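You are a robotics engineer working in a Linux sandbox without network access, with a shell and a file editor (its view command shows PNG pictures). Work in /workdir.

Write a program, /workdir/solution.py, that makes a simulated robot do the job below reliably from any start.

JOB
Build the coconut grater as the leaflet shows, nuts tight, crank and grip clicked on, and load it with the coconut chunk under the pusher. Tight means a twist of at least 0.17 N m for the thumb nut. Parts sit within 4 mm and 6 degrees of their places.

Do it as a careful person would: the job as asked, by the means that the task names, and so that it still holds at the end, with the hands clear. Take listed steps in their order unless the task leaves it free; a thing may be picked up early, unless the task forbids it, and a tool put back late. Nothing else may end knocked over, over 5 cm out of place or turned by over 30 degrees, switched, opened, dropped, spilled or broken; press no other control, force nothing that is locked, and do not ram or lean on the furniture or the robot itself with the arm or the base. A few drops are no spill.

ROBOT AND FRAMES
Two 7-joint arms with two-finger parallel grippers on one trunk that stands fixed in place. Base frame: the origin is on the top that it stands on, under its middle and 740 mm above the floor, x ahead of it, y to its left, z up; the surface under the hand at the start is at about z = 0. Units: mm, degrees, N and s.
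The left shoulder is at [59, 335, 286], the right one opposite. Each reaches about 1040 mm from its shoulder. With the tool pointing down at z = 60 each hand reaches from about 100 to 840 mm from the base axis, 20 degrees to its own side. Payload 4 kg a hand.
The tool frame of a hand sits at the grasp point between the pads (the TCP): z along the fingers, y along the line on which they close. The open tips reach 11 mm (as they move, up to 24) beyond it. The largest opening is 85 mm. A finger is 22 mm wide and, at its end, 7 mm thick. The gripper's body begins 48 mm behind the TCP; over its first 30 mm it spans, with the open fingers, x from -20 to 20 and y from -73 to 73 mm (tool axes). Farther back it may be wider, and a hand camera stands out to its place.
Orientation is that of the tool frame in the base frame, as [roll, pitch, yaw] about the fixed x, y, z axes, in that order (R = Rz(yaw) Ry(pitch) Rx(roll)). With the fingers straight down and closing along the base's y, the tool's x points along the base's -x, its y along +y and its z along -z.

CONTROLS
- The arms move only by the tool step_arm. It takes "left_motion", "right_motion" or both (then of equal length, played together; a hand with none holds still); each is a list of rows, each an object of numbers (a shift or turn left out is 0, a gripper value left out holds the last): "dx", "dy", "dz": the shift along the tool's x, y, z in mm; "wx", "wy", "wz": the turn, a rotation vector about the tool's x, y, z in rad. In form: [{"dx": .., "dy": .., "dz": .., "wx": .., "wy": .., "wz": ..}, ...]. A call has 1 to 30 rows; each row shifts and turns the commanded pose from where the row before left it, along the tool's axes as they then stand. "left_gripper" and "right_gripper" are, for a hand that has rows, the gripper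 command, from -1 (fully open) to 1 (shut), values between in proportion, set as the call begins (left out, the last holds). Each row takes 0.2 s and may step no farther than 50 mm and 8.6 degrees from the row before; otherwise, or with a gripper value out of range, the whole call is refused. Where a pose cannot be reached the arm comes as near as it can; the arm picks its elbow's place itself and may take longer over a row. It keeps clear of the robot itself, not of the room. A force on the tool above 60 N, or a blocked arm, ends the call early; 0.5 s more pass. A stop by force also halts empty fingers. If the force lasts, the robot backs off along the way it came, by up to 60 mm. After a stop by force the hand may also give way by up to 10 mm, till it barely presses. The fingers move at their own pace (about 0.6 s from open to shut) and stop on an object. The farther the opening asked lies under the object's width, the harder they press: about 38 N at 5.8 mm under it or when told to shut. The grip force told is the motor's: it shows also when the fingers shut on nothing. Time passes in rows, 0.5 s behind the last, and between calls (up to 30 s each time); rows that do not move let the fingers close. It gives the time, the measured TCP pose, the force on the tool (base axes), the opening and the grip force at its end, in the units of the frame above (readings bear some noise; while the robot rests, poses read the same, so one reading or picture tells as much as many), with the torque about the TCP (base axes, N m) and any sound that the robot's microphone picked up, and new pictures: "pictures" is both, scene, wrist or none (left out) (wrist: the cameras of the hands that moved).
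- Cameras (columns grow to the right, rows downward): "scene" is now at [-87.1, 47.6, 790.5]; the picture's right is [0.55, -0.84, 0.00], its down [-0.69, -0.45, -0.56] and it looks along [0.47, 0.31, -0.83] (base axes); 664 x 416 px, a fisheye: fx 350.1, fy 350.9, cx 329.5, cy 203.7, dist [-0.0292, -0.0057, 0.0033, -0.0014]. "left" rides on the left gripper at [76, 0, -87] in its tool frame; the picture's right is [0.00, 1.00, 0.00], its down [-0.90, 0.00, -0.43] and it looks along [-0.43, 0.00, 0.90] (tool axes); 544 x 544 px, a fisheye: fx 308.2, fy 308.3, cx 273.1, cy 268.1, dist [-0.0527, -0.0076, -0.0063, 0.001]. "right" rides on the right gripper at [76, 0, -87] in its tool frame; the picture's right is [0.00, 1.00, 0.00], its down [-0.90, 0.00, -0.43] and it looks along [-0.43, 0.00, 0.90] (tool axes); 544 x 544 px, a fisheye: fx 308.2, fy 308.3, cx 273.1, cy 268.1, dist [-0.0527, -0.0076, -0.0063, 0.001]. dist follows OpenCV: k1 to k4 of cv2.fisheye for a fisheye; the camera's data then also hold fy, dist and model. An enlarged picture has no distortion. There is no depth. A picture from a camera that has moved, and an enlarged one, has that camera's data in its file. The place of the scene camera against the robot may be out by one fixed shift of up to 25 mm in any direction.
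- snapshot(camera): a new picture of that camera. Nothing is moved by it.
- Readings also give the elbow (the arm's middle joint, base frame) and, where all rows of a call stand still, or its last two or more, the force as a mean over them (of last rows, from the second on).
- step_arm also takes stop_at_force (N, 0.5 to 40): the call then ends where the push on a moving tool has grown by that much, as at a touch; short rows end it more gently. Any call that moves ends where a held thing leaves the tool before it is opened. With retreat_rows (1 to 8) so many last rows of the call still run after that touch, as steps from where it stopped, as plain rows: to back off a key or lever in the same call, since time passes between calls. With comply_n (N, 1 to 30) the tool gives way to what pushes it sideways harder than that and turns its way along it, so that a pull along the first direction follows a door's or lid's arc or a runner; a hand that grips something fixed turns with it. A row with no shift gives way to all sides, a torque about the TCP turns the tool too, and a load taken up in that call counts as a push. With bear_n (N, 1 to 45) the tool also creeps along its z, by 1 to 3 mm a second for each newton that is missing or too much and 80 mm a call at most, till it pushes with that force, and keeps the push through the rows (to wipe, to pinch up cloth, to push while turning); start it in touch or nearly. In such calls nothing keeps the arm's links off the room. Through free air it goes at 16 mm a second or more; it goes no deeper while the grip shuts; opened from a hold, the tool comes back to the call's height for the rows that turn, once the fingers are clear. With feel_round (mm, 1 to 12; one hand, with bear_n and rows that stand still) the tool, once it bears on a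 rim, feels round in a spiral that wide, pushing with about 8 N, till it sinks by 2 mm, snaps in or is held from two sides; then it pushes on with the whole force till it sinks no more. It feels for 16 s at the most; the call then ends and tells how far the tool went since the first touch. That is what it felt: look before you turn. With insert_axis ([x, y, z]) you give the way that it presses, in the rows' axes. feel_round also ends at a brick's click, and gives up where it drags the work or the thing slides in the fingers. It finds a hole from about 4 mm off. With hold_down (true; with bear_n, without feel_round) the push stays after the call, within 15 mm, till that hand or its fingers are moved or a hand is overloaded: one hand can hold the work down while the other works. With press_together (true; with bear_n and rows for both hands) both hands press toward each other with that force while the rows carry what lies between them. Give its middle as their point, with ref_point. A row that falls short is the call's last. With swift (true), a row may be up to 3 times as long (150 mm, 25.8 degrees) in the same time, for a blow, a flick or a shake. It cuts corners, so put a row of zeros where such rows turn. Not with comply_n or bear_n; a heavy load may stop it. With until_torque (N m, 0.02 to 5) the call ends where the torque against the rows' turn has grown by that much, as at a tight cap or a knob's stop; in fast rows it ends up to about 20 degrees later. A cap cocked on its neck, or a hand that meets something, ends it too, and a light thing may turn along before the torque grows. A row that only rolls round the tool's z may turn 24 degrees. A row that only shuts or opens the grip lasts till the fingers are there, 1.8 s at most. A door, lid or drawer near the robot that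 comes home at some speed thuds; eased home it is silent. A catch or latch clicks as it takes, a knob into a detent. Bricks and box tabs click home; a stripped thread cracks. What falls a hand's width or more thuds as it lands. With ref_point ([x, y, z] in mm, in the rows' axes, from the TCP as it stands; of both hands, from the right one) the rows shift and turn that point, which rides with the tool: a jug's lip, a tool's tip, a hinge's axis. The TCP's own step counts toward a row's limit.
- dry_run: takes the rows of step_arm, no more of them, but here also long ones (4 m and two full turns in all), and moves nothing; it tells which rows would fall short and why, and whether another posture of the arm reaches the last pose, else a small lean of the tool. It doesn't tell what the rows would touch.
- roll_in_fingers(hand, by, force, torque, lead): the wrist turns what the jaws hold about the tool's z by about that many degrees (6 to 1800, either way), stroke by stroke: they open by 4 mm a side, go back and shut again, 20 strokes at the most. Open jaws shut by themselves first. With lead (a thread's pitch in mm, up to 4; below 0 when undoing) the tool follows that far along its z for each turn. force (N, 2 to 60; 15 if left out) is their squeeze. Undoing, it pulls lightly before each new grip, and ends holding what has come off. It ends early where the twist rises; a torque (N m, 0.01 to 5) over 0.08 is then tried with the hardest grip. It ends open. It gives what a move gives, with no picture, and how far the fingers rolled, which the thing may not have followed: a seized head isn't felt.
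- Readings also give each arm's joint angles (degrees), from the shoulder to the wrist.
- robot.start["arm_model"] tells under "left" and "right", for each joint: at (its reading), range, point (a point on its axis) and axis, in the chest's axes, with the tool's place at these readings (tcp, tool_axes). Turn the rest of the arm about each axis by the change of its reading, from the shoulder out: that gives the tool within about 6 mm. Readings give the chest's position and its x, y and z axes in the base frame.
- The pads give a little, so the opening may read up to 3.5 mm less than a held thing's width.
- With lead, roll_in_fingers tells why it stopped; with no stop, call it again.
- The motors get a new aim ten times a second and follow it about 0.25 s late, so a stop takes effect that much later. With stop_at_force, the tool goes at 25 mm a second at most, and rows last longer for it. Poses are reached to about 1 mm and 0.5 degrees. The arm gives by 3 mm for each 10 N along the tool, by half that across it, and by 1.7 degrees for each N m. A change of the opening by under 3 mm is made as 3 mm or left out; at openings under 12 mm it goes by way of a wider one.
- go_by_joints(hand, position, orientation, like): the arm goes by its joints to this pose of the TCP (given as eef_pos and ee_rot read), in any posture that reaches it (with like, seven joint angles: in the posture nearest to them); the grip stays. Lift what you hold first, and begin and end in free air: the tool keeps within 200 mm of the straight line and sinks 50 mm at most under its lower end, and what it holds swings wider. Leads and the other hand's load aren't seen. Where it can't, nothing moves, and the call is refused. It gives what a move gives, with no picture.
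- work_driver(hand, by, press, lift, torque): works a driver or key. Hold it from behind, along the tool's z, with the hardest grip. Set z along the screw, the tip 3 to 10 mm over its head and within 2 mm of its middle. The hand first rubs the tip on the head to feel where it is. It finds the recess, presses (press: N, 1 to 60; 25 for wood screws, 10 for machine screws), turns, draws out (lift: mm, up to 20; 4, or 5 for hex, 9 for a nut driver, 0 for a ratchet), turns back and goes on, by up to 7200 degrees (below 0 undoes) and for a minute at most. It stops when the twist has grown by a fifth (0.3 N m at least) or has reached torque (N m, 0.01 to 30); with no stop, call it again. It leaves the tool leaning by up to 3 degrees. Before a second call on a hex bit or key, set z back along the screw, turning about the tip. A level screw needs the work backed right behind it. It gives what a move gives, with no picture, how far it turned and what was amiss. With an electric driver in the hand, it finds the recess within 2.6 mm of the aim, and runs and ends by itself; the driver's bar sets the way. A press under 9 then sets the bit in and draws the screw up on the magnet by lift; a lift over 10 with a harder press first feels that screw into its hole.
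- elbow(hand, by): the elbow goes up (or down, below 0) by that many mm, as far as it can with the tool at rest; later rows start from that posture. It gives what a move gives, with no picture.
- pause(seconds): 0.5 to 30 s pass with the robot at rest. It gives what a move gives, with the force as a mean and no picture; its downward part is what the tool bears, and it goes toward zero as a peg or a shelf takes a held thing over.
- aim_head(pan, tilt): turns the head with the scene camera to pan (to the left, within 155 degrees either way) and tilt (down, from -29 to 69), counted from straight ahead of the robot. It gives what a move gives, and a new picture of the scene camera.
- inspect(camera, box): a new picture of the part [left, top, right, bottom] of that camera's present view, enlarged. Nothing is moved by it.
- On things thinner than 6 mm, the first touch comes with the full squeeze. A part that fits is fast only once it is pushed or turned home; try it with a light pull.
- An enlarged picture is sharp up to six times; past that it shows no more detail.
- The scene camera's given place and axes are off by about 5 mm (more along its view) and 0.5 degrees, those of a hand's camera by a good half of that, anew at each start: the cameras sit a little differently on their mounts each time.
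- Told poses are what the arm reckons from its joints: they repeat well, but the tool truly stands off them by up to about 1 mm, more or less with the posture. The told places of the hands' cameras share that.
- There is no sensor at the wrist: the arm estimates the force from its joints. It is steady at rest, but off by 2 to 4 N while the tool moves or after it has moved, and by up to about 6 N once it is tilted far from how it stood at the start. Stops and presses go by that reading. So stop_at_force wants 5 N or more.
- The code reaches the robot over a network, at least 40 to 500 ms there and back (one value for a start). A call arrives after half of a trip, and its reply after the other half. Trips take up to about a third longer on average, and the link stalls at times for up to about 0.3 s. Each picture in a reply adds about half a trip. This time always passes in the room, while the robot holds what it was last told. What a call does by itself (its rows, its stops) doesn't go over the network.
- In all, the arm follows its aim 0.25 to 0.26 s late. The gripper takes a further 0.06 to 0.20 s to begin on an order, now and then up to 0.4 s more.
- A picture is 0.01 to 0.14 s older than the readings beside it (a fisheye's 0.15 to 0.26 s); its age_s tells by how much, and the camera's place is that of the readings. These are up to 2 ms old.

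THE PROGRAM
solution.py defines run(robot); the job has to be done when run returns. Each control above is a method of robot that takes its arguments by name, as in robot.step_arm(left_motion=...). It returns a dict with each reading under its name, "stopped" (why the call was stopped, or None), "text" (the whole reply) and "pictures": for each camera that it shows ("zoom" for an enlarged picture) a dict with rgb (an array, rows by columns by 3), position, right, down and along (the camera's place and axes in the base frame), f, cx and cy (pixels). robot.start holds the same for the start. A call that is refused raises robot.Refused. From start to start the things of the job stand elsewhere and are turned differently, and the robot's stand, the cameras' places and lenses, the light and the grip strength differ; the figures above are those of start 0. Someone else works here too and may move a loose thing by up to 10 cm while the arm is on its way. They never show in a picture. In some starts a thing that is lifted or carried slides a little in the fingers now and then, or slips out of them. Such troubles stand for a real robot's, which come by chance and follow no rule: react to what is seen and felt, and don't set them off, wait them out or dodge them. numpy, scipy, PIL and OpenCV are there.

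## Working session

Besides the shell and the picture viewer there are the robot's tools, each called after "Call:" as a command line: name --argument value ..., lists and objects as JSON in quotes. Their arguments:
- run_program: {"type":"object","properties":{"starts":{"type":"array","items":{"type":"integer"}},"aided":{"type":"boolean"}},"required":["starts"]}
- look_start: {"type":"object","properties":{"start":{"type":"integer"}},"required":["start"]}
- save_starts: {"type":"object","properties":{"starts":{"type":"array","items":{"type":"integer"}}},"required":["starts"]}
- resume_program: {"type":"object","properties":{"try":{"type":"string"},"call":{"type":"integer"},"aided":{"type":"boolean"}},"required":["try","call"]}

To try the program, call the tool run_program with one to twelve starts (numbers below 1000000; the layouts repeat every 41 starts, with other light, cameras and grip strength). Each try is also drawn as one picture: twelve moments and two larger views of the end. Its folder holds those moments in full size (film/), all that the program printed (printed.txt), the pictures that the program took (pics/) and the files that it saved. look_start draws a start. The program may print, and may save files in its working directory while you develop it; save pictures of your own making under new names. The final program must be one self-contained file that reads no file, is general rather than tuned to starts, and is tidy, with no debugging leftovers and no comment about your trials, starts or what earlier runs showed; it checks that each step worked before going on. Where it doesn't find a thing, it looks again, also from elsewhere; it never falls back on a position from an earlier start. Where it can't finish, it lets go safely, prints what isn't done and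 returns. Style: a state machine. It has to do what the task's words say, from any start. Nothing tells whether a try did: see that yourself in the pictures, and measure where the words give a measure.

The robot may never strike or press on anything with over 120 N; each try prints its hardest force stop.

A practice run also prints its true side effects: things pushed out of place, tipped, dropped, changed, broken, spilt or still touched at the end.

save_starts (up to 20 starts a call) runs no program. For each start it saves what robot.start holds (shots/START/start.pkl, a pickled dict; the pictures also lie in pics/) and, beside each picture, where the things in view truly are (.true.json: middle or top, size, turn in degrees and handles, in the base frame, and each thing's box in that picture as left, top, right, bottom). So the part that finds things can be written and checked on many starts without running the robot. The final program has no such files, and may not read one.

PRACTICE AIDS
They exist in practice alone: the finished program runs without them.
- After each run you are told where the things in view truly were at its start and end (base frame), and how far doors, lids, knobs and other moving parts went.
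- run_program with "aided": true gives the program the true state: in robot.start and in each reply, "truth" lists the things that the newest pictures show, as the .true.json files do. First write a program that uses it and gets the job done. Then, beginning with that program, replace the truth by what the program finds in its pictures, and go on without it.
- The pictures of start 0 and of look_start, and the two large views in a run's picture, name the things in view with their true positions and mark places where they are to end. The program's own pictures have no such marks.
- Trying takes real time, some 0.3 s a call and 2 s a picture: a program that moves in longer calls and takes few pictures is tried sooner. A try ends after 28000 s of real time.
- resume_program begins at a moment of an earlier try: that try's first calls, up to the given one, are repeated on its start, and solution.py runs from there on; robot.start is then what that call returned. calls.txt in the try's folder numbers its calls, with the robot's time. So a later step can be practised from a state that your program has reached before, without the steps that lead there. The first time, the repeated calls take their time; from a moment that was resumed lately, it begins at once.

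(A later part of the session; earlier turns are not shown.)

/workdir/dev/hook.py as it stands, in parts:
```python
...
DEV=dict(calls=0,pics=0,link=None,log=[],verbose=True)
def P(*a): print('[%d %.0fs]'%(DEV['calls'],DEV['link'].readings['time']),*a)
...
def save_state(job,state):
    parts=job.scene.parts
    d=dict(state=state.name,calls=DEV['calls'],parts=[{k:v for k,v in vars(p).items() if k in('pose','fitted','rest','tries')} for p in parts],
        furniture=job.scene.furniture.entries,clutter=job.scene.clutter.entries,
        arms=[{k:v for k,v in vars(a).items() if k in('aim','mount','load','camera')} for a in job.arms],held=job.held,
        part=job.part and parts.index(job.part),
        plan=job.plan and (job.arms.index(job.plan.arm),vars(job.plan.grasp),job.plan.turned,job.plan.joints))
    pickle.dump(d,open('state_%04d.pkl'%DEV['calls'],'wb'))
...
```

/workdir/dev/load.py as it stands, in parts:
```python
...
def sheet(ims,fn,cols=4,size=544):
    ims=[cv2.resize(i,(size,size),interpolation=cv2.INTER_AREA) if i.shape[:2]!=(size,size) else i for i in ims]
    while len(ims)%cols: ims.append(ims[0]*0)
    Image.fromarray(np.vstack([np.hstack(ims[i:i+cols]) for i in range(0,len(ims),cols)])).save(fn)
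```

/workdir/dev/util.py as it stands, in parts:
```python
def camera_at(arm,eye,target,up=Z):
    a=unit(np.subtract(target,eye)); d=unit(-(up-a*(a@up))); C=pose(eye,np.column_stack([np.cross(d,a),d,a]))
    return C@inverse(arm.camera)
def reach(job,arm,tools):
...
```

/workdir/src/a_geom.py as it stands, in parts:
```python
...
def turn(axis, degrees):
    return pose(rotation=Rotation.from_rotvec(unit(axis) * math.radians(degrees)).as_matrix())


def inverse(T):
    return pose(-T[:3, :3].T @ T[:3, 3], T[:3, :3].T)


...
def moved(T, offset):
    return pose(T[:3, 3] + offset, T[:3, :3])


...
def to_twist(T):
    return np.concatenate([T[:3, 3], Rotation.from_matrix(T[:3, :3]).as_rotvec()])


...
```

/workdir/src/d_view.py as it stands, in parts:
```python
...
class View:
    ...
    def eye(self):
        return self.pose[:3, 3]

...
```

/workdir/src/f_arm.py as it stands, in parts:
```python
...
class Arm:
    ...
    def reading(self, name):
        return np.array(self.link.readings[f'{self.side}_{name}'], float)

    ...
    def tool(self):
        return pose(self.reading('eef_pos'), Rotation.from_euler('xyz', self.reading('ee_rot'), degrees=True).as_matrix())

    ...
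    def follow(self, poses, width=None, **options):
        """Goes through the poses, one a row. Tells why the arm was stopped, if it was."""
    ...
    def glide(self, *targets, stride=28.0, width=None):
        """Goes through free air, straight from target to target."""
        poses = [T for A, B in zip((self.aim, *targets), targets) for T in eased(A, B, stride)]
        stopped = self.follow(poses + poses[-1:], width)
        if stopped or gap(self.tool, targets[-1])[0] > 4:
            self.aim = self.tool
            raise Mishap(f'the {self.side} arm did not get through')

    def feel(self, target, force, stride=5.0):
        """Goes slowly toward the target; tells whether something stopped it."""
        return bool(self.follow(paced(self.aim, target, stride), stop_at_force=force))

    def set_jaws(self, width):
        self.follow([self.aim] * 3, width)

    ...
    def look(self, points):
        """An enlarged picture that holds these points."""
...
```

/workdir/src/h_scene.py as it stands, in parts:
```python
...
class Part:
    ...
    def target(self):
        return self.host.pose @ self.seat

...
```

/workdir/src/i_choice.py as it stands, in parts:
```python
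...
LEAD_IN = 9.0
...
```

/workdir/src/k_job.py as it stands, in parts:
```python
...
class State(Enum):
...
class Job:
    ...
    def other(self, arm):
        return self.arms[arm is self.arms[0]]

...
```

```bash
cd /workdir; cat dev/build.py dev/hook.py dev/fake.py dev/util.py dev/e1.py dev/e2.py dev/e3.py dev/load.py dev/ortho.py
```

```text
"""build.py [exp.py] [run:call]  -> solution.py ; no args = final program"""
import sys,glob,pickle,base64,zlib
src=''.join(open(f).read() for f in sorted(glob.glob('/workdir/src/*.py')))
args=sys.argv[1:]
if args:
    src+=open('/workdir/dev/hook.py').read()
    for a in args:
        if a.endswith('.py'): src+='\n'+open('/workdir/dev/'+a).read()
        elif ':' in a:
            r,c=a.split(':'); d=glob.glob(f'/workdir/runs/{int(r):03d}_*')[0]
            blob=dict(first=pickle.load(open(d+'/first.pkl','rb')),state=pickle.load(open(f'{d}/state_{int(c):04d}.pkl','rb')))
            print(d,blob['state']['state'],blob['state']['part'])
            src+='\nBLOB=%r\n'%base64.b64encode(zlib.compress(pickle.dumps(blob))).decode()
compile(src,'solution.py','exec')
open('/workdir/solution.py','w').write(src); print(len(src.split('\n')),'lines')

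# ================= dev hook =================
import pickle, base64, traceback, time as _time, zlib
from PIL import Image
np.set_printoptions(precision=1,suppress=True,linewidth=200)
DEV=dict(calls=0,pics=0,link=None,log=[],verbose=True)
def P(*a): print('[%d %.0fs]'%(DEV['calls'],DEV['link'].readings['time']),*a)
def show(T):
    return '%s rpy%s'%(T[:3,3].round(1),Rotation.from_matrix(T[:3,:3]).as_euler('xyz',degrees=True).round(1))
def delta(A,B):
    return 'd%s r%s'%((B[:3,3]-A[:3,3]).round(1),np.degrees(Rotation.from_matrix(B[:3,:3]@A[:3,:3].T).as_rotvec()).round(1))
_call=Link.call
def call(self,control,**a):
    t0=self.readings['time']; q0={h:np.array(self.readings[h+'_joint angles']) for h in('left','right')}
    try: r=_call(self,control,**a)
    except Exception as e:
        P('REFUSED',control,e); raise
    DEV['calls']+=1
    if control=='go_by_joints':
        h=a['hand']; q=np.array(r[h+'_joint angles'])
        if DEV['verbose'] or r['stopped']: P('  go',h,'dq %.0f'%abs(q-q0[h]).max(),'t %.1f'%(r['time']-t0),'off %.1f'%abs(q-a['like']).max(),q.round(),r['stopped'] or '')
    elif control=='step_arm':
        for h in('left','right'):
          if h+'_motion' in a:
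            extra=[l for l in r['text'].split('\n') if not l.startswith(('time','left_','right_','chest','head','left joints','right joints'))]
            if extra or r['stopped'] or (DEV['verbose'] and (len(a)>1)):
                P('  step',h,len(a[h+'_motion']),{k:round(v,2) if isinstance(v,float) else v for k,v in a.items() if 'motion' not in k},'pos',r[h+'_eef_pos'],'F',r[h+'_wrist_force'],'w',r[h+'_grip_width'],r[h+'_grip_force'],extra)
    elif control not in('inspect','snapshot','aim_head'):
        h=a.get('hand','left')
        P('  ',control,a,'pos',r[h+'_eef_pos'],r[h+'_ee_rot'],'F',r[h+'_wrist_force'],'w',r[h+'_grip_width'],[l for l in r['text'].split('\n') if not l.startswith(('time','left_','right_','chest','head','left joints','right joints'))])
    return r
Link.call=call
def overlay(view,items):
    im=view.rgb.copy()
    for shape,T,col in items:
        p,_,s=shape.outline(apply(inverse(T),view.eye),700); w=apply(T,p); w=w[unhidden(w,view.eye,view.screens)]
        for u in view.project(w):
            if 0<=u[0]<im.shape[1]-1 and 0<=u[1]<im.shape[0]-1: im[int(round(u[1])),int(round(u[0]))]=col
    return im
_locate=locate
def locate(views,shape,guess,spread,frame=None,**k):
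    T,s=_locate(views,shape,guess,spread,frame,**k)
    job=DEV.get('job'); name=next((p.kind.label for p in job.scene.parts if p.kind.shape is shape),'other').split()[-1]
    if not DEV.get('quiet'):
        DEV['pics']+=1
        P('  locate',name,'%.2f'%s,delta(guess,T),'#%d'%DEV['pics'])
        Image.fromarray(overlay(views[0],[(shape,T,(0,0,255))])).save('L%03d_%s.jpg'%(DEV['pics'],name),quality=88)
    return T,s
def save_state(job,state):
    parts=job.scene.parts
    d=dict(state=state.name,calls=DEV['calls'],parts=[{k:v for k,v in vars(p).items() if k in('pose','fitted','rest','tries')} for p in parts],
        furniture=job.scene.furniture.entries,clutter=job.scene.clutter.entries,
        arms=[{k:v for k,v in vars(a).items() if k in('aim','mount','load','camera')} for a in job.arms],held=job.held,
        part=job.part and parts.index(job.part),
        plan=job.plan and (job.arms.index(job.plan.arm),vars(job.plan.grasp),job.plan.turned,job.plan.joints))
    pickle.dump(d,open('state_%04d.pkl'%DEV['calls'],'wb'))
def load_state(job,d):
    parts=job.scene.parts
    for p,v in zip(parts,d['parts']): vars(p).update(v)
    for a,v in zip(job.arms,d['arms']): vars(a).update(v)
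    job.scene.furniture=Solids(d['furniture']); job.scene.clutter=Solids(d['clutter']); job.held=d['held']
    job.part=None if d['part'] is None else parts[d['part']]
    if d['plan']: job.plan=Plan(job.arms[d['plan'][0]],Grasp(**d['plan'][1]),d['plan'][2],d['plan'][3],0)
    DEV['calls']=d['calls']
    return State[d['state']]
def wrap_states(cls):
    for st in State:
        n=st.name.lower()
        if hasattr(cls,n):
            def make(f,st):
                def g(self):
                    save_state(self,st); P(st.name,self.part.kind.label if self.part else '')
                    if DEV.get('stop') and DEV['stop'](self,st): return State.DONE
                    return f(self)
                return g
            setattr(cls,n,make(getattr(cls,n),st))
class Resumed:
    def __init__(s,robot,first):
        s.__dict__['r']=robot; s.__dict__['start']={**first,**robot.start,'pictures':first['pictures']}
    def __getattr__(s,n): return getattr(s.r,n)
def run(robot):
    cls=globals().get('DevJob',Job); wrap_states(cls)
    blob=globals().get('BLOB') and pickle.loads(zlib.decompress(base64.b64decode(BLOB)))
    if blob: robot=Resumed(robot,blob['first'])
    else:
        first=dict(robot.start); first['pictures']={k:{**v,'rgb':np.zeros_like(v['rgb'])} for k,v in first['pictures'].items()}; first.pop('truth',None)
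        pickle.dump(first,open('first.pkl','wb'))
    job=cls(robot); DEV['job']=job; DEV['link']=job.link
    if blob: pickle.dump(blob['first'],open('first.pkl','wb'))
    t=_time.process_time()
    try:
        if blob:
            st=load_state(job,blob['state'])
            if hasattr(job,'resumed'): st=job.resumed(st) or st
            job.run(st)
        else: job.run()
    except Exception: print(traceback.format_exc()[-1500:])
    P('end; cpu %.0f s'%(_time.process_time()-t))
# offline helpers: a scene from start 0's fitted poses, arms without a robot
class FakeRobot:
    class Refused(Exception): pass
    def __init__(s,start): s.start=start
def start0_poses(sc):
    P=sc.parts; k=lambda i:P[i].kind
    up=lambda x,y,a=0:shift(x,y,0)@turn(Z,a)
    poses=[up(435,200.1,-91.1),up(436.9,444.1),up(529.1,353,112.4),up(160.3,171)@k(3).rests[0]@turn(Y,180),up(294.7,297.4,20.1),up(387.5,-48.5),up(261.2,448,122.9),
      up(367.3,56.3),up(304,-87),up(257,7.3,54.3)@k(9).rests[0],up(208.9,-0.2,-66)@k(10).rests[0],up(530.7,202.7,-72),up(465.2,1,170.9)]
    for p,T in zip(P,poses): p.pose=T
def dev_room(sc,nx,ny):
    sc.furnish(ny+722,ny-322,nx+215)
    sc.clutter=Solids().add(shift(nx,ny),[box((-42,-172,0),(82,-48,162)),rod(14,0,22),rod(17,0,53,70,0),box((-172,-87,0),(-68,17,23)),rod(17,0,55,-110,-180),box((-45,-255,0),(55,-215,40))])
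def camera_at(arm,eye,target,up=Z):
    a=unit(np.subtract(target,eye)); d=unit(-(up-a*(a@up))); C=pose(eye,np.column_stack([np.cross(d,a),d,a]))
    return C@inverse(arm.camera)
def reach(job,arm,tools):
    paths=np.array([[T] for T in tools]); sol=job.obstacles(arm)
    c=room_for(np.concatenate([paths,paths],1),arm.spheres(),sol)
    ps=postures(arm,paths,crowding(c,20),sol)
    tot=ps.price+effort(arm.joints[None],ps.first)[0]
    for k in np.argsort(tot)[:4]:
        if job.travel(arm,ps.first[k]): return True
    P('cannot reach'); return False
class DevJob(Job):
    def survey(self):
        start0_poses(self.scene); dev_room(self.scene,380,-170)
        for a in self.arms:
            self.park(a); a.calibrate(); P(a.side,to_twist(a.mount)[:3])
        return State.CHOOSE
DEV['stop']=lambda job,st: job.part is job.scene.parts[7] and st is State.INSERT

class DevJob(Job):
    def resumed(self,st):
        DEV['verbose']=False
        part,arm=self.part,self.arm
        home=part.target@self.plan.turned@inverse(self.held)
        at=lambda a,h:moved(home@turn(Z,a),h*Z)
        arm.glide(at(-28,part.travel+LEAD_IN))
        arm.feel(at(-28,6),6,2)
        self.h=h=arm.tool[2,3]-home[2,3]; P('above home',h,arm.force)
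        def nut():
            part.pose=part.target@shift(0,0,self.h)
            v=arm.look(corners(part)); self.held=None
            s=self.sight(v,part,(1,1,2,0,0,0)); self.h=part.pose[2,3]-part.target[2,3]
            P('nut above seat %.1f'%self.h,'tool',arm.tool[2,3]-home[2,3],np.degrees(arm.joints),arm.force)
        h=min(h,7.5)
        for k in range(18):
            t0=arm.reading('wrist_torque')[2]
            st=arm.follow([arm.aim]*2+[at(a,h) for a in(-10,9,28)],21.5,until_torque=0.15)
            P(k,st,'w',arm.width,arm.reading('grip_force'),arm.force,'tq',t0,arm.reading('wrist_torque')[2],'a %.1f'%np.degrees(to_twist(inverse(home)@arm.tool)[5]))
            if st: break
            if k==2: h=4
            arm.follow([arm.aim]*2+[at(a,h) for a in(9,-10,-28)],31)
            if k%6==5 or k==0: nut()
        save_state(self,State.FINISH); pickle.dump((home,h,self.h),open('nut.pkl','wb'))
        return State.DONE
def snap(arm,name,pts=None,cam=None):
    v=arm.look(apply(arm.tool,[(-15,-25,0),(15,25,0),(0,0,70),(20,0,60)]) if pts is None else pts); Image.fromarray(v.rgb).save('S%03d_%s.jpg'%(DEV['calls'],name),quality=90); return v
class DevJob(Job):
    def resumed(self,st):
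        DEV['verbose']=False; DEV['calls']=51
        arm=self.arm; arm.aim=arm.tool
        self.held=inverse(self.plan.grasp.tool); arm.load=cover(self.part.kind.solids,self.held)
        arm.glide(moved(arm.aim,(60,-70,30)))
        return State.CARRY
    def insert(self):
        st=super().insert(); P('  inserted',self.arm.force,delta(self.part.target@self.plan.turned,self.arm.tool@self.held))
        if self.part.kind.label=='lock pin': snap(self.arm,'pin')
        return st
DEV['stop']=lambda job,st: job.part is job.scene.parts[7] and st is State.INSERT
import glob,pickle,json,time,sys,os
for f in sorted(glob.glob('/workdir/src/*.py')): exec(compile(open(f).read(),f,'exec'))
from PIL import Image
np.set_printoptions(precision=2,suppress=True,linewidth=200)
def overlay(view,items,up=1,col=(0,0,255)):
    im=cv2.resize(view.rgb,None,fx=up,fy=up,interpolation=cv2.INTER_CUBIC)
    for shape,T in items:
        p,_,s=shape.outline(apply(inverse(T),view.eye),900); w=apply(T,p); w=w[unhidden(w,view.eye,view.screens)]
        for u in (view.project(w)+0.5)*up-0.5:
            if 0<=u[0]<im.shape[1]-1 and 0<=u[1]<im.shape[0]-1: im[int(round(u[1])),int(round(u[0]))]=col
    return im
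def sheet(ims,fn,cols=4,size=544):
    ims=[cv2.resize(i,(size,size),interpolation=cv2.INTER_AREA) if i.shape[:2]!=(size,size) else i for i in ims]
    while len(ims)%cols: ims.append(ims[0]*0)
    Image.fromarray(np.vstack([np.hstack(ims[i:i+cols]) for i in range(0,len(ims),cols)])).save(fn)
import pickle
for f in ('a_geom','b_shapes','d_view'): exec(open(f'/workdir/src/{f}.py').read())
from PIL import Image
def ortho(v,res=2.5):
    xs=np.arange(900,-200,-res); ys=np.arange(750,-750,-res)
    P=np.stack([*np.meshgrid(xs,ys,indexing='ij'),np.zeros((len(xs),len(ys)))],-1)
    im=cv2.remap(v.rgb,v.project(P).astype(np.float32),None,cv2.INTER_LINEAR)
    for x in range(-200,901,100):
        cv2.line(im,(0,int((900-x)/res)),(im.shape[1],int((900-x)/res)),(0,200,255),1); cv2.putText(im,str(x),(0,int((900-x)/res)),0,0.35,(255,0,255))
    for y in range(-700,751,100):
        cv2.line(im,(int((750-y)/res),0),(int((750-y)/res),im.shape[0]),(0,200,255),1); cv2.putText(im,str(y),(int((750-y)/res),12),0,0.35,(255,0,255))
    return im
ims=[]
for s,c in ((2,'scene'),(5,'scene'),(10,'scene'),(2,'left'),(0,'left'),(7,'left')):
    d=pickle.load(open(f'/workdir/shots/{s}/start.pkl','rb')); ims.append(ortho(View(d['pictures'][c])))
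Image.fromarray(np.vstack([np.hstack(ims[:3]),np.hstack(ims[3:])])).save('/workdir/pics/a.png')
```

```bash
cd /workdir; ls pics runs/012_start0 runs/009_start0 runs/005_start0 runs/004_start0/pics| head -150; tail -30 runs/009_start0/printed.txt; tail -12 runs/012_start0/printed.txt
```

```text
pics:
a.jpg
a.png
b.jpg
b.png
c.jpg
leaf0.png
leaf1.png
leaf2.png
starts.png
v_base.jpg
v_bowl.jpg
v_chunk.jpg
v_cradle.jpg
v_crank.jpg
v_drum.jpg
v_grip.jpg
v_hood.jpg
v_nut.jpg
v_pin.jpg
v_post.jpg
v_pusher.jpg

runs/004_start0/pics:
000_left.json
000_left.png
000_right.json
000_right.png
000_scene.json
000_scene.png
004_left.json
004_left.png
005_zoom.json
005_zoom.png
006_zoom.json
006_zoom.png
007_zoom.json
007_zoom.png
008_zoom.json
008_zoom.png
009_zoom.json
009_zoom.png
010_zoom.json
010_zoom.png
011_zoom.json
011_zoom.png
012_zoom.json
012_zoom.png
013_zoom.json
013_zoom.png
014_zoom.json
014_zoom.png
015_zoom.json
015_zoom.png
016_zoom.json
016_zoom.png

runs/005_start0:
calls.txt
film
film.png
pics
printed.txt
solution.py
views.pkl

runs/009_start0:
L001_nut.jpg
calls.txt
film
film.png
first.pkl
pics
printed.txt
solution.py

runs/012_start0:
L001_pin.jpg
L002_base.jpg
L003_pin.jpg
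L004_cradle.jpg
L005_cradle.jpg
L006_post.jpg
L007_cradle.jpg
L008_drum.jpg
L009_drum.jpg
L010_cradle.jpg
L011_drum.jpg
L012_hood.jpg
L013_hood.jpg
L014_cradle.jpg
L015_hood.jpg
L016_nut.jpg
L017_nut.jpg
L018_cradle.jpg
S057_pin.jpg
calls.txt
film
film.png
first.pkl
pics
printed.txt
solution.py
state_0052.pkl
state_0053.pkl
state_0054.pkl
state_0057.pkl
state_0060.pkl
state_0061.pkl
state_0062.pkl
state_0068.pkl
state_0069.pkl
state_0070.pkl
state_0072.pkl
state_0075.pkl
state_0076.pkl
state_0077.pkl
state_0083.pkl
state_0084.pkl
state_0085.pkl
state_0087.pkl
state_0090.pkl
state_0091.pkl
state_0093.pkl
state_0099.pkl
state_0101.pkl
state_0102.pkl
state_0104.pkl
state_0107.pkl
state_0108.pkl
state_0110.pkl
state_0116.pkl
state_0117.pkl
state_0118.pkl
[112 240s] 0 None w 23.7 20.2 [-1.9 -0.8  2.1] tq -0.07 -0.21 a 28.1
[113 242s]   step left 5 {'left_gripper': 0.27} pos [378.8, 159.1, 200.9] F [-1.1, 1.0, -0.1] w 31.3 0.0 ['heard: thud']
[114 242s]   locate nut 0.09 d[ 0.1  0.6 -0.8] r[0. 0. 0.] #1
[114 242s] nut above seat 7.7 tool 7.3456290197078715 [ 30.7  14.5   3.3 111.   -0.9  54.5 -54.3] [-1.1  1.  -0.1]
[115 244s] 1 None w 21.2 0.1 [ 0.4  0.7 -1.3] tq -0.17 -0.22 a 28.0
[117 248s] 2 None w 21.2 0.1 [0.1 1.  1.4] tq -0.14 -0.14 a 28.1
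[117 248s] REFUSED step_arm row 3 steps farther than a row can; nothing moved
Traceback (most recent call last):
  File "solution.py", line 1488, in run
    if hasattr(job,'resumed'): st=job.resumed(st) or st
                                  ~~~~~~~~~~~^^^^
  File "solution.py", line 1542, in resumed
    arm.follow([arm.aim]*2+[at(a,h) for a in(9,-10,-28)],31)
    ~~~~~~~~~~^^^^^^^^^^^^^^^^^^^^^^^^^^^^^^^^^^^^^^^^^^^^^^
  File "solution.py", line 880, in follow
    stopped = self.link.call('step_arm', **{f'{self.side}_motion': rows}, **options)['stopped']
              ~~~~~~~~~~~~~~^^^^^^^^^^^^^^^^^^^^^^^^^^^^^^^^^^^^^^^^^^^^^^^^^^^^^^^^
  File "solution.py", line 1409, in call
    try: r=_call(self,control,**a)
           ~~~~~^^^^^^^^^^^^^^^^^^
  File "solution.py", line 809, in call
    reply = getattr(self.robot, control)(**arguments)
Refused: row 3 steps farther than a row can; nothing moved

[117 248s] end; cpu 0 s
[107 230s] VERIFY feed hood
[108 230s]   locate hood 0.98 d[ 0.7 -1.   0.8] r[ 0.3  0.1 -0.2] #15
[108 230s] CHOOSE feed hood
[108 230s] APPROACH thumb nut
[110 235s] GRASP thumb nut
[112 236s]   locate nut 0.99 d[-0.7  0.9  0.1] r[0. 0. 0.] #16
[116 245s] CARRY thumb nut
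[117 247s] ALIGN thumb nut
[118 247s]   locate nut 0.90 d[-0.3  0.4 -0.9] r[0.2 0.6 0. ] #17
[118 247s]   locate cradle 0.85 d[-0.8  1.4  0. ] r[-0.  -0.  -0.2] #18
[118 247s] INSERT thumb nut
[118 247s] end; cpu 4 s
```

View /workdir/runs/012_start0/film.png

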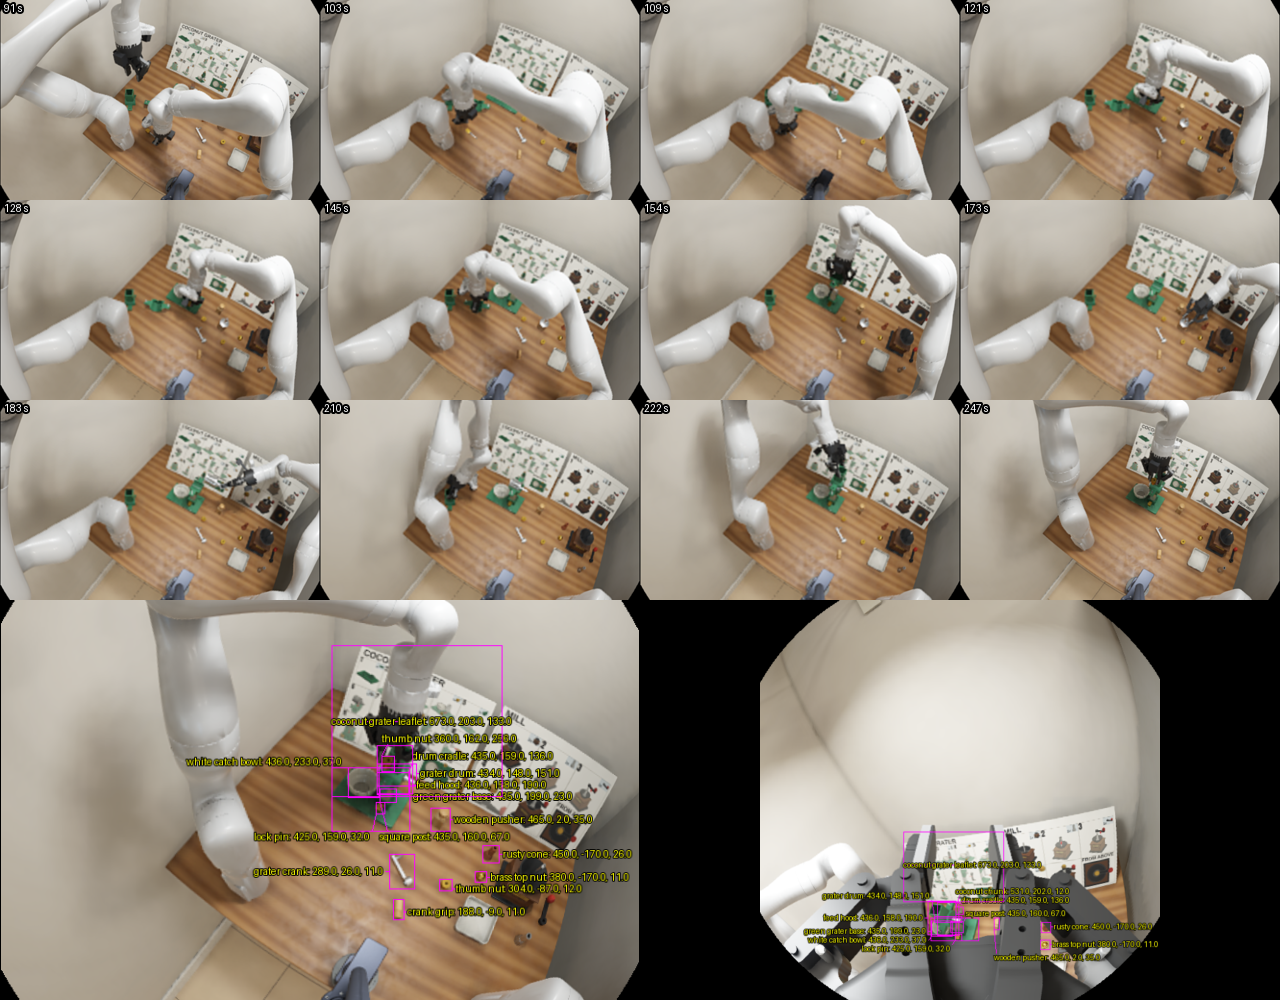

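View /workdir/pics/leaf1.png

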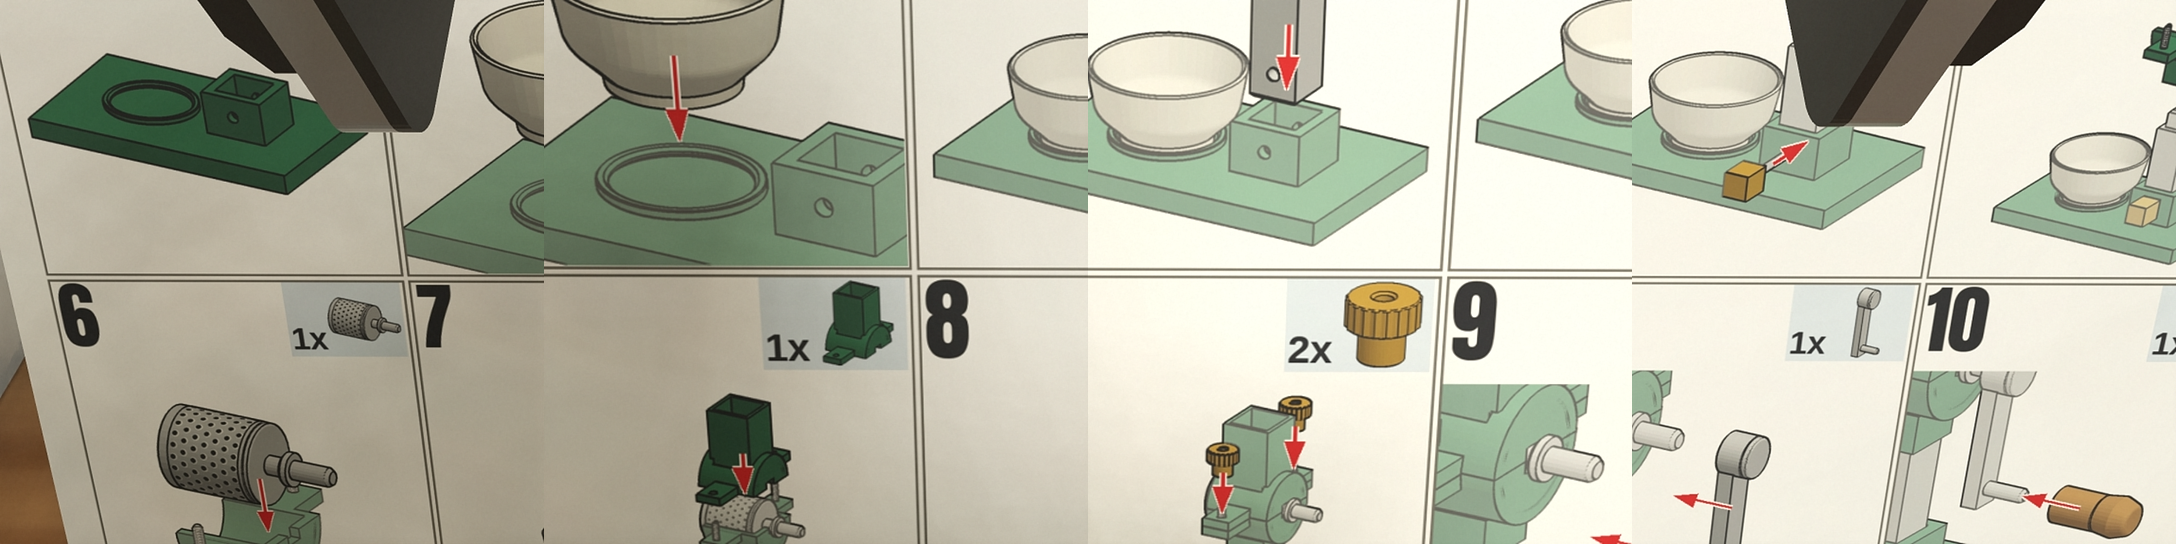

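View /workdir/pics/leaf2.png

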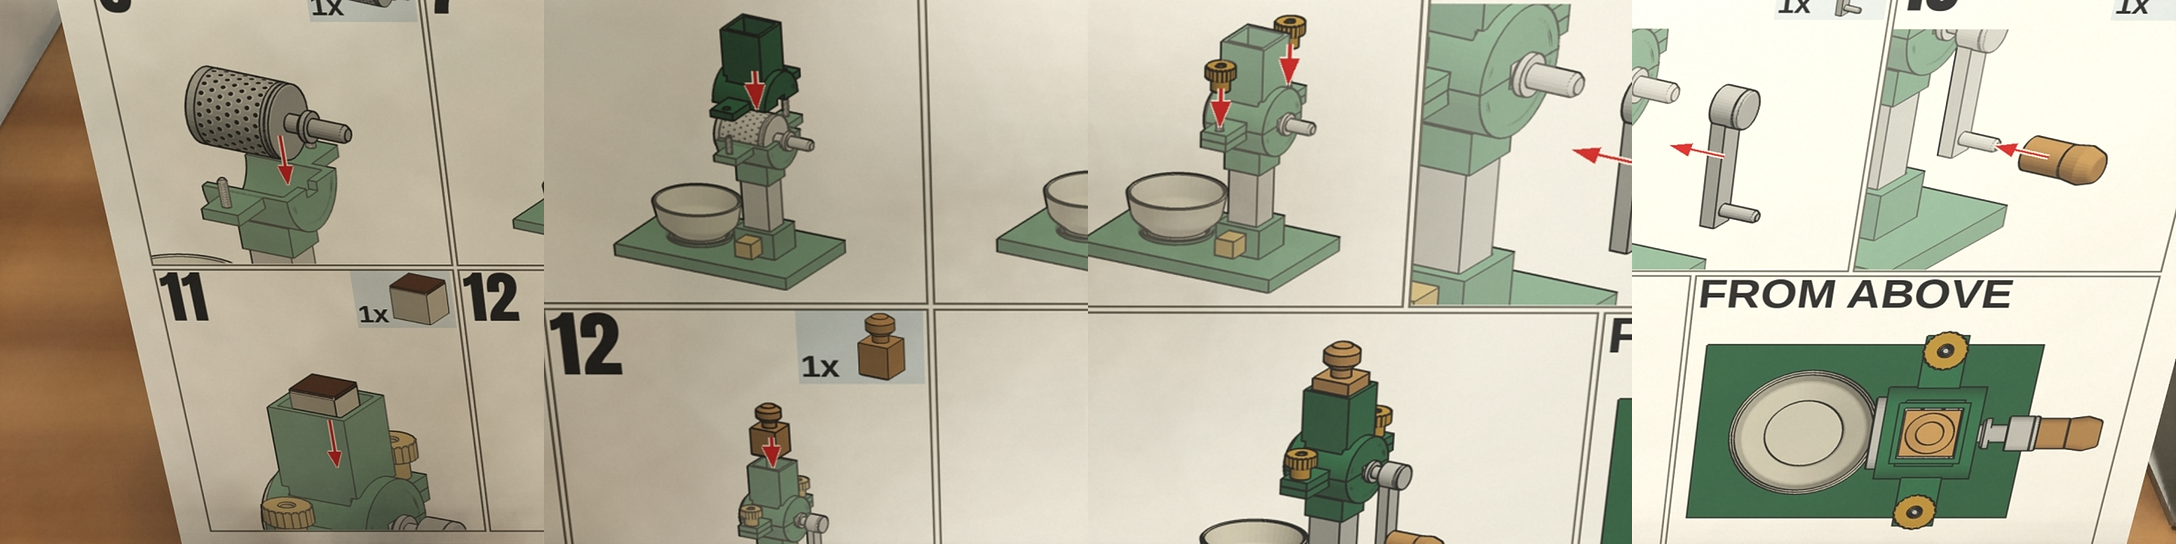

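View /workdir/runs/012_start0/L018_cradle.jpg

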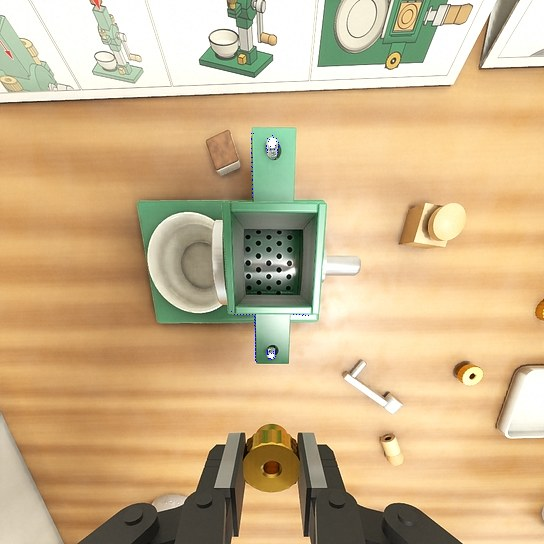

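```bash
cd /workdir; cat > dev/e4.py <<'E'
def tr(job,*names):
    return {t['name']:(t.get('centre'),t.get('tilt')) for t in job.link.readings.get('truth',[]) if any(n in t['name'] for n in names)}
class DevJob(Job):
    def resumed(self,st):
        DEV['verbose']=False
        part,arm=self.part,self.arm; eye=self.other(arm)
        home=part.target@self.plan.turned@inverse(self.held)
        c=part.target[:3,3]+(0,0,12)
        reach(self,eye,[camera_at(eye,c+(dx,-230,dz),c,up) for dx in(0,-30) for dz in (40,70) for up in(Z,-Z,X,-X)])
        eye.set_jaws(85)
        def side(name):
            v=eye.look(c+np.array([(-22,0,-22),(22,0,30)])); 
            Image.fromarray(v.rgb).save('S%03d_%s.jpg'%(DEV['calls'],name),quality=90)
            P(name,'h %.1f'%(arm.tool[2,3]-home[2,3]),'a %.1f'%np.degrees(to_twist(inverse(home)@arm.tool)[5]),arm.force,arm.reading('wrist_torque'),arm.width,tr(self,'thumb','hood'))
        at=lambda a,h:moved(home@turn(Z,a),h*Z)
        arm.glide(at(-28,part.travel+LEAD_IN)); side('above')
        arm.glide(at(-28,13)); side('13')
        save_state(self,State.INSERT); pickle.dump(home,open('home.pkl','wb'))
        arm.feel(at(-28,0),8,1.5); side('felt')
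        arm.follow([arm.aim]*4,bear_n=6); side('bear')
        h=arm.aim[2,3]-home[2,3]
        arm.follow([at(a,h) for a in(-20,-12,-4,4,12,20,28,28)],bear_n=6); side('turned')
        arm.aim=arm.tool
        P(arm.feel(moved(arm.aim,6*Z),5,1.5)); side('pulled')
        return State.DONE
E
python3 dev/build.py fake.py util.py e4.py 12:118
```

```text
/workdir/runs/012_start0 INSERT 7
1548 lines
```

Call:
resume_program --try "runs/012_start0" --call 118 --aided true

```text
start 0: the program ran to its end; ended at 265 s after 14 calls; force stops 0; side effects: grater nut1 is still touched; picture: runs/013_start0/film.png
truly, at the start (base frame, mm): green grater base middle [435.0, 199.0, 23.0], turned -91.0 degrees; white catch bowl middle [437.0, 444.0, 21.0], turned -155.0 degrees; square post middle [529.0, 353.0, 51.0], turned 112.0 degrees; lock pin middle [160.0, 156.0, 9.0], turned 180.0 degrees; drum cradle middle [295.0, 297.0, 35.0], turned 20.0 degrees; grater drum middle [388.0, -48.0, 46.0], turned 17.0 degrees; feed hood middle [261.0, 448.0, 39.0], turned 123.0 degrees; coconut chunk middle [531.0, 202.0, 12.0], turned -72.0 degrees; wooden pusher middle [465.0, 2.0, 35.0], turned 171.0 degrees; thumb nut middle [304.0, -87.0, 12.0], turned -47.0 degrees; thumb nut middle [367.0, 57.0, 12.0], turned -145.0 degrees; grater crank middle [289.0, 26.0, 11.0], turned 54.0 degrees; crank grip middle [188.0, -9.0, 11.0], turned 24.0 degrees; brass top nut middle [380.0, -170.0, 11.0], turned -90.0 degrees; rusty cone middle [450.0, -170.0, 26.0], turned -90.0 degrees; scrap tin middle [260.0, -205.0, 11.0], turned -90.0 degrees
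truly, at the end (base frame, mm): green grater base middle [435.0, 199.0, 23.0], turned -91.0 degrees; white catch bowl middle [436.0, 233.0, 37.0], turned -6.0 degrees; square post middle [434.0, 160.0, 67.0], turned 88.0 degrees; lock pin middle [425.0, 159.0, 32.0], turned -92.0 degrees; drum cradle middle [434.0, 160.0, 137.0], turned -93.0 degrees; grater drum middle [434.0, 148.0, 152.0], turned -96.0 degrees; feed hood middle [436.0, 159.0, 191.0], turned -93.0 degrees; coconut chunk middle [531.0, 202.0, 12.0], turned -72.0 degrees; wooden pusher middle [465.0, 2.0, 35.0], turned 171.0 degrees; thumb nut middle [304.0, -87.0, 12.0], turned -47.0 degrees; thumb nut middle [380.0, 162.0, 180.0], turned -174.0 degrees; grater crank middle [289.0, 26.0, 11.0], turned 54.0 degrees; crank grip middle [188.0, -9.0, 11.0], turned 24.0 degrees; coconut grater leaflet middle [673.0, 203.0, 133.0], turned -90.0 degrees; brass top nut middle [380.0, -170.0, 11.0], turned -90.0 degrees; rusty cone middle [450.0, -170.0, 26.0], turned -90.0 degrees
[122 255s] above h 20.8 a -27.8 [0.4 1.7 0.3] [-0.3  0.1 -0.1] 23.7 {'feed hood': ([435.0, 159.0, 190.0], 0), 'thumb nut': ([379.0, 161.0, 191.0], 1)}
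[124 257s] 13 h 13.2 a -27.8 [0.1 1.9 0.6] [-0.3  0.2 -0.1] 23.7 {'feed hood': ([435.0, 159.0, 190.0], 0), 'thumb nut': ([379.0, 161.0, 183.0], 1)}
[125 259s]   step left 9 {'stop_at_force': 8} pos [378.0, 161.3, 198.1] F [-1.9, 1.8, 1.4] w 23.7 37.6 ["stopped in row 8 (left hand): the force on the tool changed by as much as was asked; the commanded pose now lies on the row's line, as far along as the tool got"]
[126 259s] felt h 6.2 a -27.8 [-1.9  1.8  1.4] [-0.4 -0.1 -0.1] 23.7 {'feed hood': ([435.0, 159.0, 190.0], 1), 'thumb nut': ([378.0, 161.0, 177.0], 1)}
[128 261s] bear h 6.2 a -27.8 [-3.9  1.5  5.5] [-0.3 -0.  -0.1] 23.7 {'feed hood': ([435.0, 159.0, 190.0], 1), 'thumb nut': ([379.0, 161.0, 177.0], 1)}
[130 263s] turned h 6.5 a 28.1 [-3.8  0.4  5.1] [-0.3  0.1 -0.2] 23.7 {'feed hood': ([435.0, 159.0, 190.0], 0), 'thumb nut': ([379.0, 162.0, 177.0], 0)}
[131 265s] False
[132 265s] pulled h 9.4 a 28.1 [-0.2  0.8 -3. ] [-0.2  0.3 -0.3] 23.7 {'feed hood': ([436.0, 158.0, 191.0], 2), 'thumb nut': ([380.0, 162.0, 180.0], 2)}
[132 265s] end; cpu 0 s
```

```bash
cd /workdir; cat > dev/sheet.py <<'E'
import sys,glob,cv2,numpy as np
fs=[f for a in sys.argv[3:] for f in sorted(glob.glob(a))]
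cols,size=int(sys.argv[1]),int(sys.argv[2]); ims=[]
for f in fs:
    i=cv2.imread(f); s=size/max(i.shape[:2]); i=cv2.resize(i,None,fx=s,fy=s,interpolation=cv2.INTER_AREA)
    c=np.zeros((size,size,3),np.uint8); c[:i.shape[0],:i.shape[1]]=i[:size,:size]
    cv2.putText(c,f.split('/')[-1][:-4],(3,14),0,0.45,(255,0,255),1); ims.append(c)
while len(ims)%cols: ims.append(ims[0]*0)
cv2.imwrite('/workdir/pics/a.jpg',np.vstack([np.hstack(ims[i:i+cols]) for i in range(0,len(ims),cols)]),[1,88]); print(len(fs))
E
python3 dev/sheet.py 3 420 'runs/013_start0/S*.jpg'
```

```text
6
```

View /workdir/pics/a.jpg

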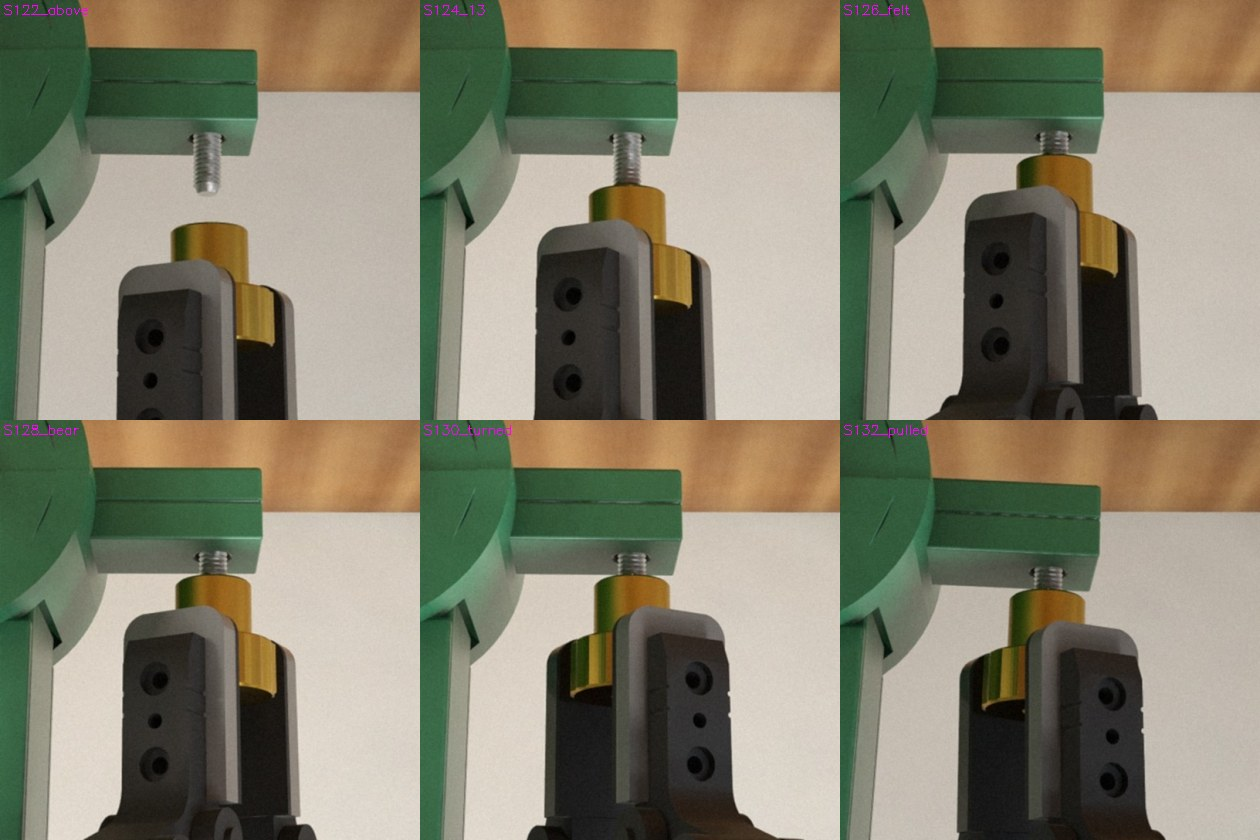

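```bash
cd /workdir
cat > dev/e5.py <<'E'
def tr(job,*names):
    return {t['name']:(t.get('centre'),t.get('yaw'),t.get('tilt')) for t in job.link.readings.get('truth',[]) if any(n in t['name'] for n in names)}
class DevJob(Job):
    def resumed(self,st):
        DEV['verbose']=False; DEV['calls']=130
        part,arm=self.part,self.arm; eye=self.other(arm); arm.aim=arm.tool; eye.aim=eye.tool
        home=arm.tool@turn(Z,-28); home=moved(home,-6.5*Z)
        c=part.target[:3,3]+(0,0,12)
        def side(name):
            v=eye.look(c+np.array([(-22,0,-22),(22,0,30)])); 
            Image.fromarray(v.rgb).save('S%03d_%s.jpg'%(DEV['calls'],name),quality=90)
            P(name,'h %.1f'%(arm.tool[2,3]-home[2,3]),'a %.1f'%np.degrees(to_twist(inverse(home)@arm.tool)[5]),arm.force,arm.reading('wrist_torque'),arm.width,tr(self,'thumb','hood','base'))
        at=lambda a,h:moved(home@turn(Z,a),h*Z)
        h=6.5
        for k in range(50):
            arm.follow([arm.aim]*2+[at(a,h) for a in(9,-10,-28)],31)
            if k%6==0: side('s%d'%k)
            t0=arm.reading('wrist_torque')[2]
            st=arm.follow([arm.aim]*2+[at(a,h) for a in(-10,9,28)],21.5,until_torque=0.15)
            P(k,st,'w',arm.width,arm.reading('grip_force'),arm.force,'tq',t0,arm.reading('wrist_torque')[2],'a %.1f'%np.degrees(to_twist(inverse(home)@arm.tool)[5]))
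            if st: break
        side('end')
        save_state(self,State.FINISH)
        return State.DONE
E
python3 dev/build.py fake.py util.py e5.py 13:124
```

```text
/workdir/runs/013_start0 INSERT 7
1547 lines
```

Call:
resume_program --try "runs/013_start0" --call 130 --aided true

```text
start 0: the program ran to its end; ended at 282 s after 10 calls; force stops 0; side effects: grater nut1 is still touched; picture: runs/014_start0/film.png
truly, at the start (base frame, mm): green grater base middle [435.0, 199.0, 23.0], turned -91.0 degrees; white catch bowl middle [437.0, 444.0, 21.0], turned -155.0 degrees; square post middle [529.0, 353.0, 51.0], turned 112.0 degrees; lock pin middle [160.0, 156.0, 9.0], turned 180.0 degrees; drum cradle middle [295.0, 297.0, 35.0], turned 20.0 degrees; grater drum middle [388.0, -48.0, 46.0], turned 17.0 degrees; feed hood middle [261.0, 448.0, 39.0], turned 123.0 degrees; coconut chunk middle [531.0, 202.0, 12.0], turned -72.0 degrees; wooden pusher middle [465.0, 2.0, 35.0], turned 171.0 degrees; thumb nut middle [304.0, -87.0, 12.0], turned -47.0 degrees; thumb nut middle [367.0, 57.0, 12.0], turned -145.0 degrees; grater crank middle [289.0, 26.0, 11.0], turned 54.0 degrees; crank grip middle [188.0, -9.0, 11.0], turned 24.0 degrees; brass top nut middle [380.0, -170.0, 11.0], turned -90.0 degrees; rusty cone middle [450.0, -170.0, 26.0], turned -90.0 degrees; scrap tin middle [260.0, -205.0, 11.0], turned -90.0 degrees
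truly, at the end (base frame, mm): green grater base middle [435.0, 199.0, 23.0], turned -91.0 degrees; white catch bowl middle [436.0, 233.0, 37.0], turned -6.0 degrees; square post middle [435.0, 159.0, 67.0], turned 89.0 degrees; lock pin middle [425.0, 159.0, 32.0], turned -92.0 degrees; drum cradle middle [435.0, 159.0, 136.0], turned -93.0 degrees; grater drum middle [434.0, 147.0, 151.0], turned 178.0 degrees; feed hood middle [435.0, 158.0, 190.0], turned -93.0 degrees; coconut chunk middle [531.0, 202.0, 12.0], turned -72.0 degrees; wooden pusher middle [465.0, 2.0, 35.0], turned 171.0 degrees; thumb nut middle [304.0, -87.0, 12.0], turned -47.0 degrees; thumb nut middle [379.0, 162.0, 176.0], turned 5.0 degrees; grater crank middle [289.0, 26.0, 11.0], turned 54.0 degrees; crank grip middle [188.0, -9.0, 11.0], turned 24.0 degrees; coconut grater leaflet middle [673.0, 203.0, 133.0], turned -90.0 degrees; brass top nut middle [380.0, -170.0, 11.0], turned -90.0 degrees; rusty cone middle [450.0, -170.0, 26.0], turned -90.0 degrees
[132 266s] s0 h 5.0 a -28.4 [1.9 1.1 2.5] [-0.2  0.5 -0.2] 30.8 {'green grater base': ([435.0, 199.0, 23.0], -91.0, 0), 'feed hood': ([435.0, 158.0, 190.0], -93.0, 0), 'thumb nut': ([379.0, 161.0, 177.0], -175.0, 0)}
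[133 268s] 0 None w 24.8 17.5 [-1.   1.4 -0.1] tq -0.19 -0.2 a 27.8
[135 273s] 1 None w 23.9 18.2 [-0.5  0.7  0.6] tq -0.11 -0.22 a 27.8
[137 278s] 2 None w 24.8 17.9 [0.4 1.2 0.5] tq -0.22 -0.15 a 27.6
[139 282s]   step left 5 {'until_torque': 0.15, 'left_gripper': 0.49} pos [378.9, 162.1, 196.6] F [-0.2, 1.3, 0.1] w 23.9 18.4 ['stopped in row 4 (left hand): the torque grew by the amount asked; the commanded pose is now the measured one']
[139 282s] 3 stopped in row 4 (left hand): the torque grew by the amount asked; the commanded pose is now the measured one w 23.9 18.4 [-0.2  1.3  0.1] tq -0.25 -0.09 a -9.5
[140 282s] end h 4.8 a -9.5 [-0.2  1.3  0.1] [-0.3  0.1 -0.1] 23.9 {'green grater base': ([435.0, 199.0, 23.0], -91.0, 0), 'feed hood': ([435.0, 158.0, 190.0], -93.0, 0), 'thumb nut': ([379.0, 162.0, 176.0], 5.0, 0)}
[140 282s] end; cpu 0 s
```

```bash
cd /workdir; cat > dev/e5.py <<'E'
def tr(job,*names):
    return {t['name']:(t.get('centre'),t.get('yaw'),t.get('tilt')) for t in job.link.readings.get('truth',[]) if any(n in t['name'] for n in names)}
class DevJob(Job):
    def resumed(self,st):
        DEV['verbose']=False; DEV['calls']=130
        part,arm=self.part,self.arm; eye=self.other(arm); arm.aim=arm.tool; eye.aim=eye.tool
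        home=arm.tool@turn(Z,-28); home=moved(home,-6.5*Z)
        c=part.target[:3,3]+(0,0,12)
        def side(name):
            v=eye.look(c+np.array([(-22,0,-22),(22,0,30)])); 
            Image.fromarray(v.rgb).save('S%03d_%s.jpg'%(DEV['calls'],name),quality=90)
            P(name,'h %.1f'%(arm.tool[2,3]-home[2,3]),'a %.1f'%np.degrees(to_twist(inverse(home)@arm.tool)[5]),arm.force,arm.reading('wrist_torque'),arm.width,tr(self,'thumb','hood','base'))
        at=lambda a,h:moved(home@turn(Z,a),h*Z)
        h=6.5
        for k in range(50):
            arm.follow([arm.aim]+[at(a,h) for a in(10,-10,-30)],31)
            if k%6==0: side('s%d'%k)
            t0=arm.reading('wrist_torque')[2]
            st=arm.follow([arm.aim]+[at(a,h) for a in(-10,10,30)],21.5,until_torque=0.26)
            P(k,st and 'STOP','w',arm.width,arm.reading('grip_force'),arm.force,'tq',t0,arm.reading('wrist_torque')[2],'a %.1f'%np.degrees(to_twist(inverse(home)@arm.tool)[5]))
            if st: break
        side('end')
        save_state(self,State.FINISH)
        return State.DONE
E
python3 dev/build.py fake.py util.py e5.py 13:124
```

```text
/workdir/runs/013_start0 INSERT 7
1547 lines
```

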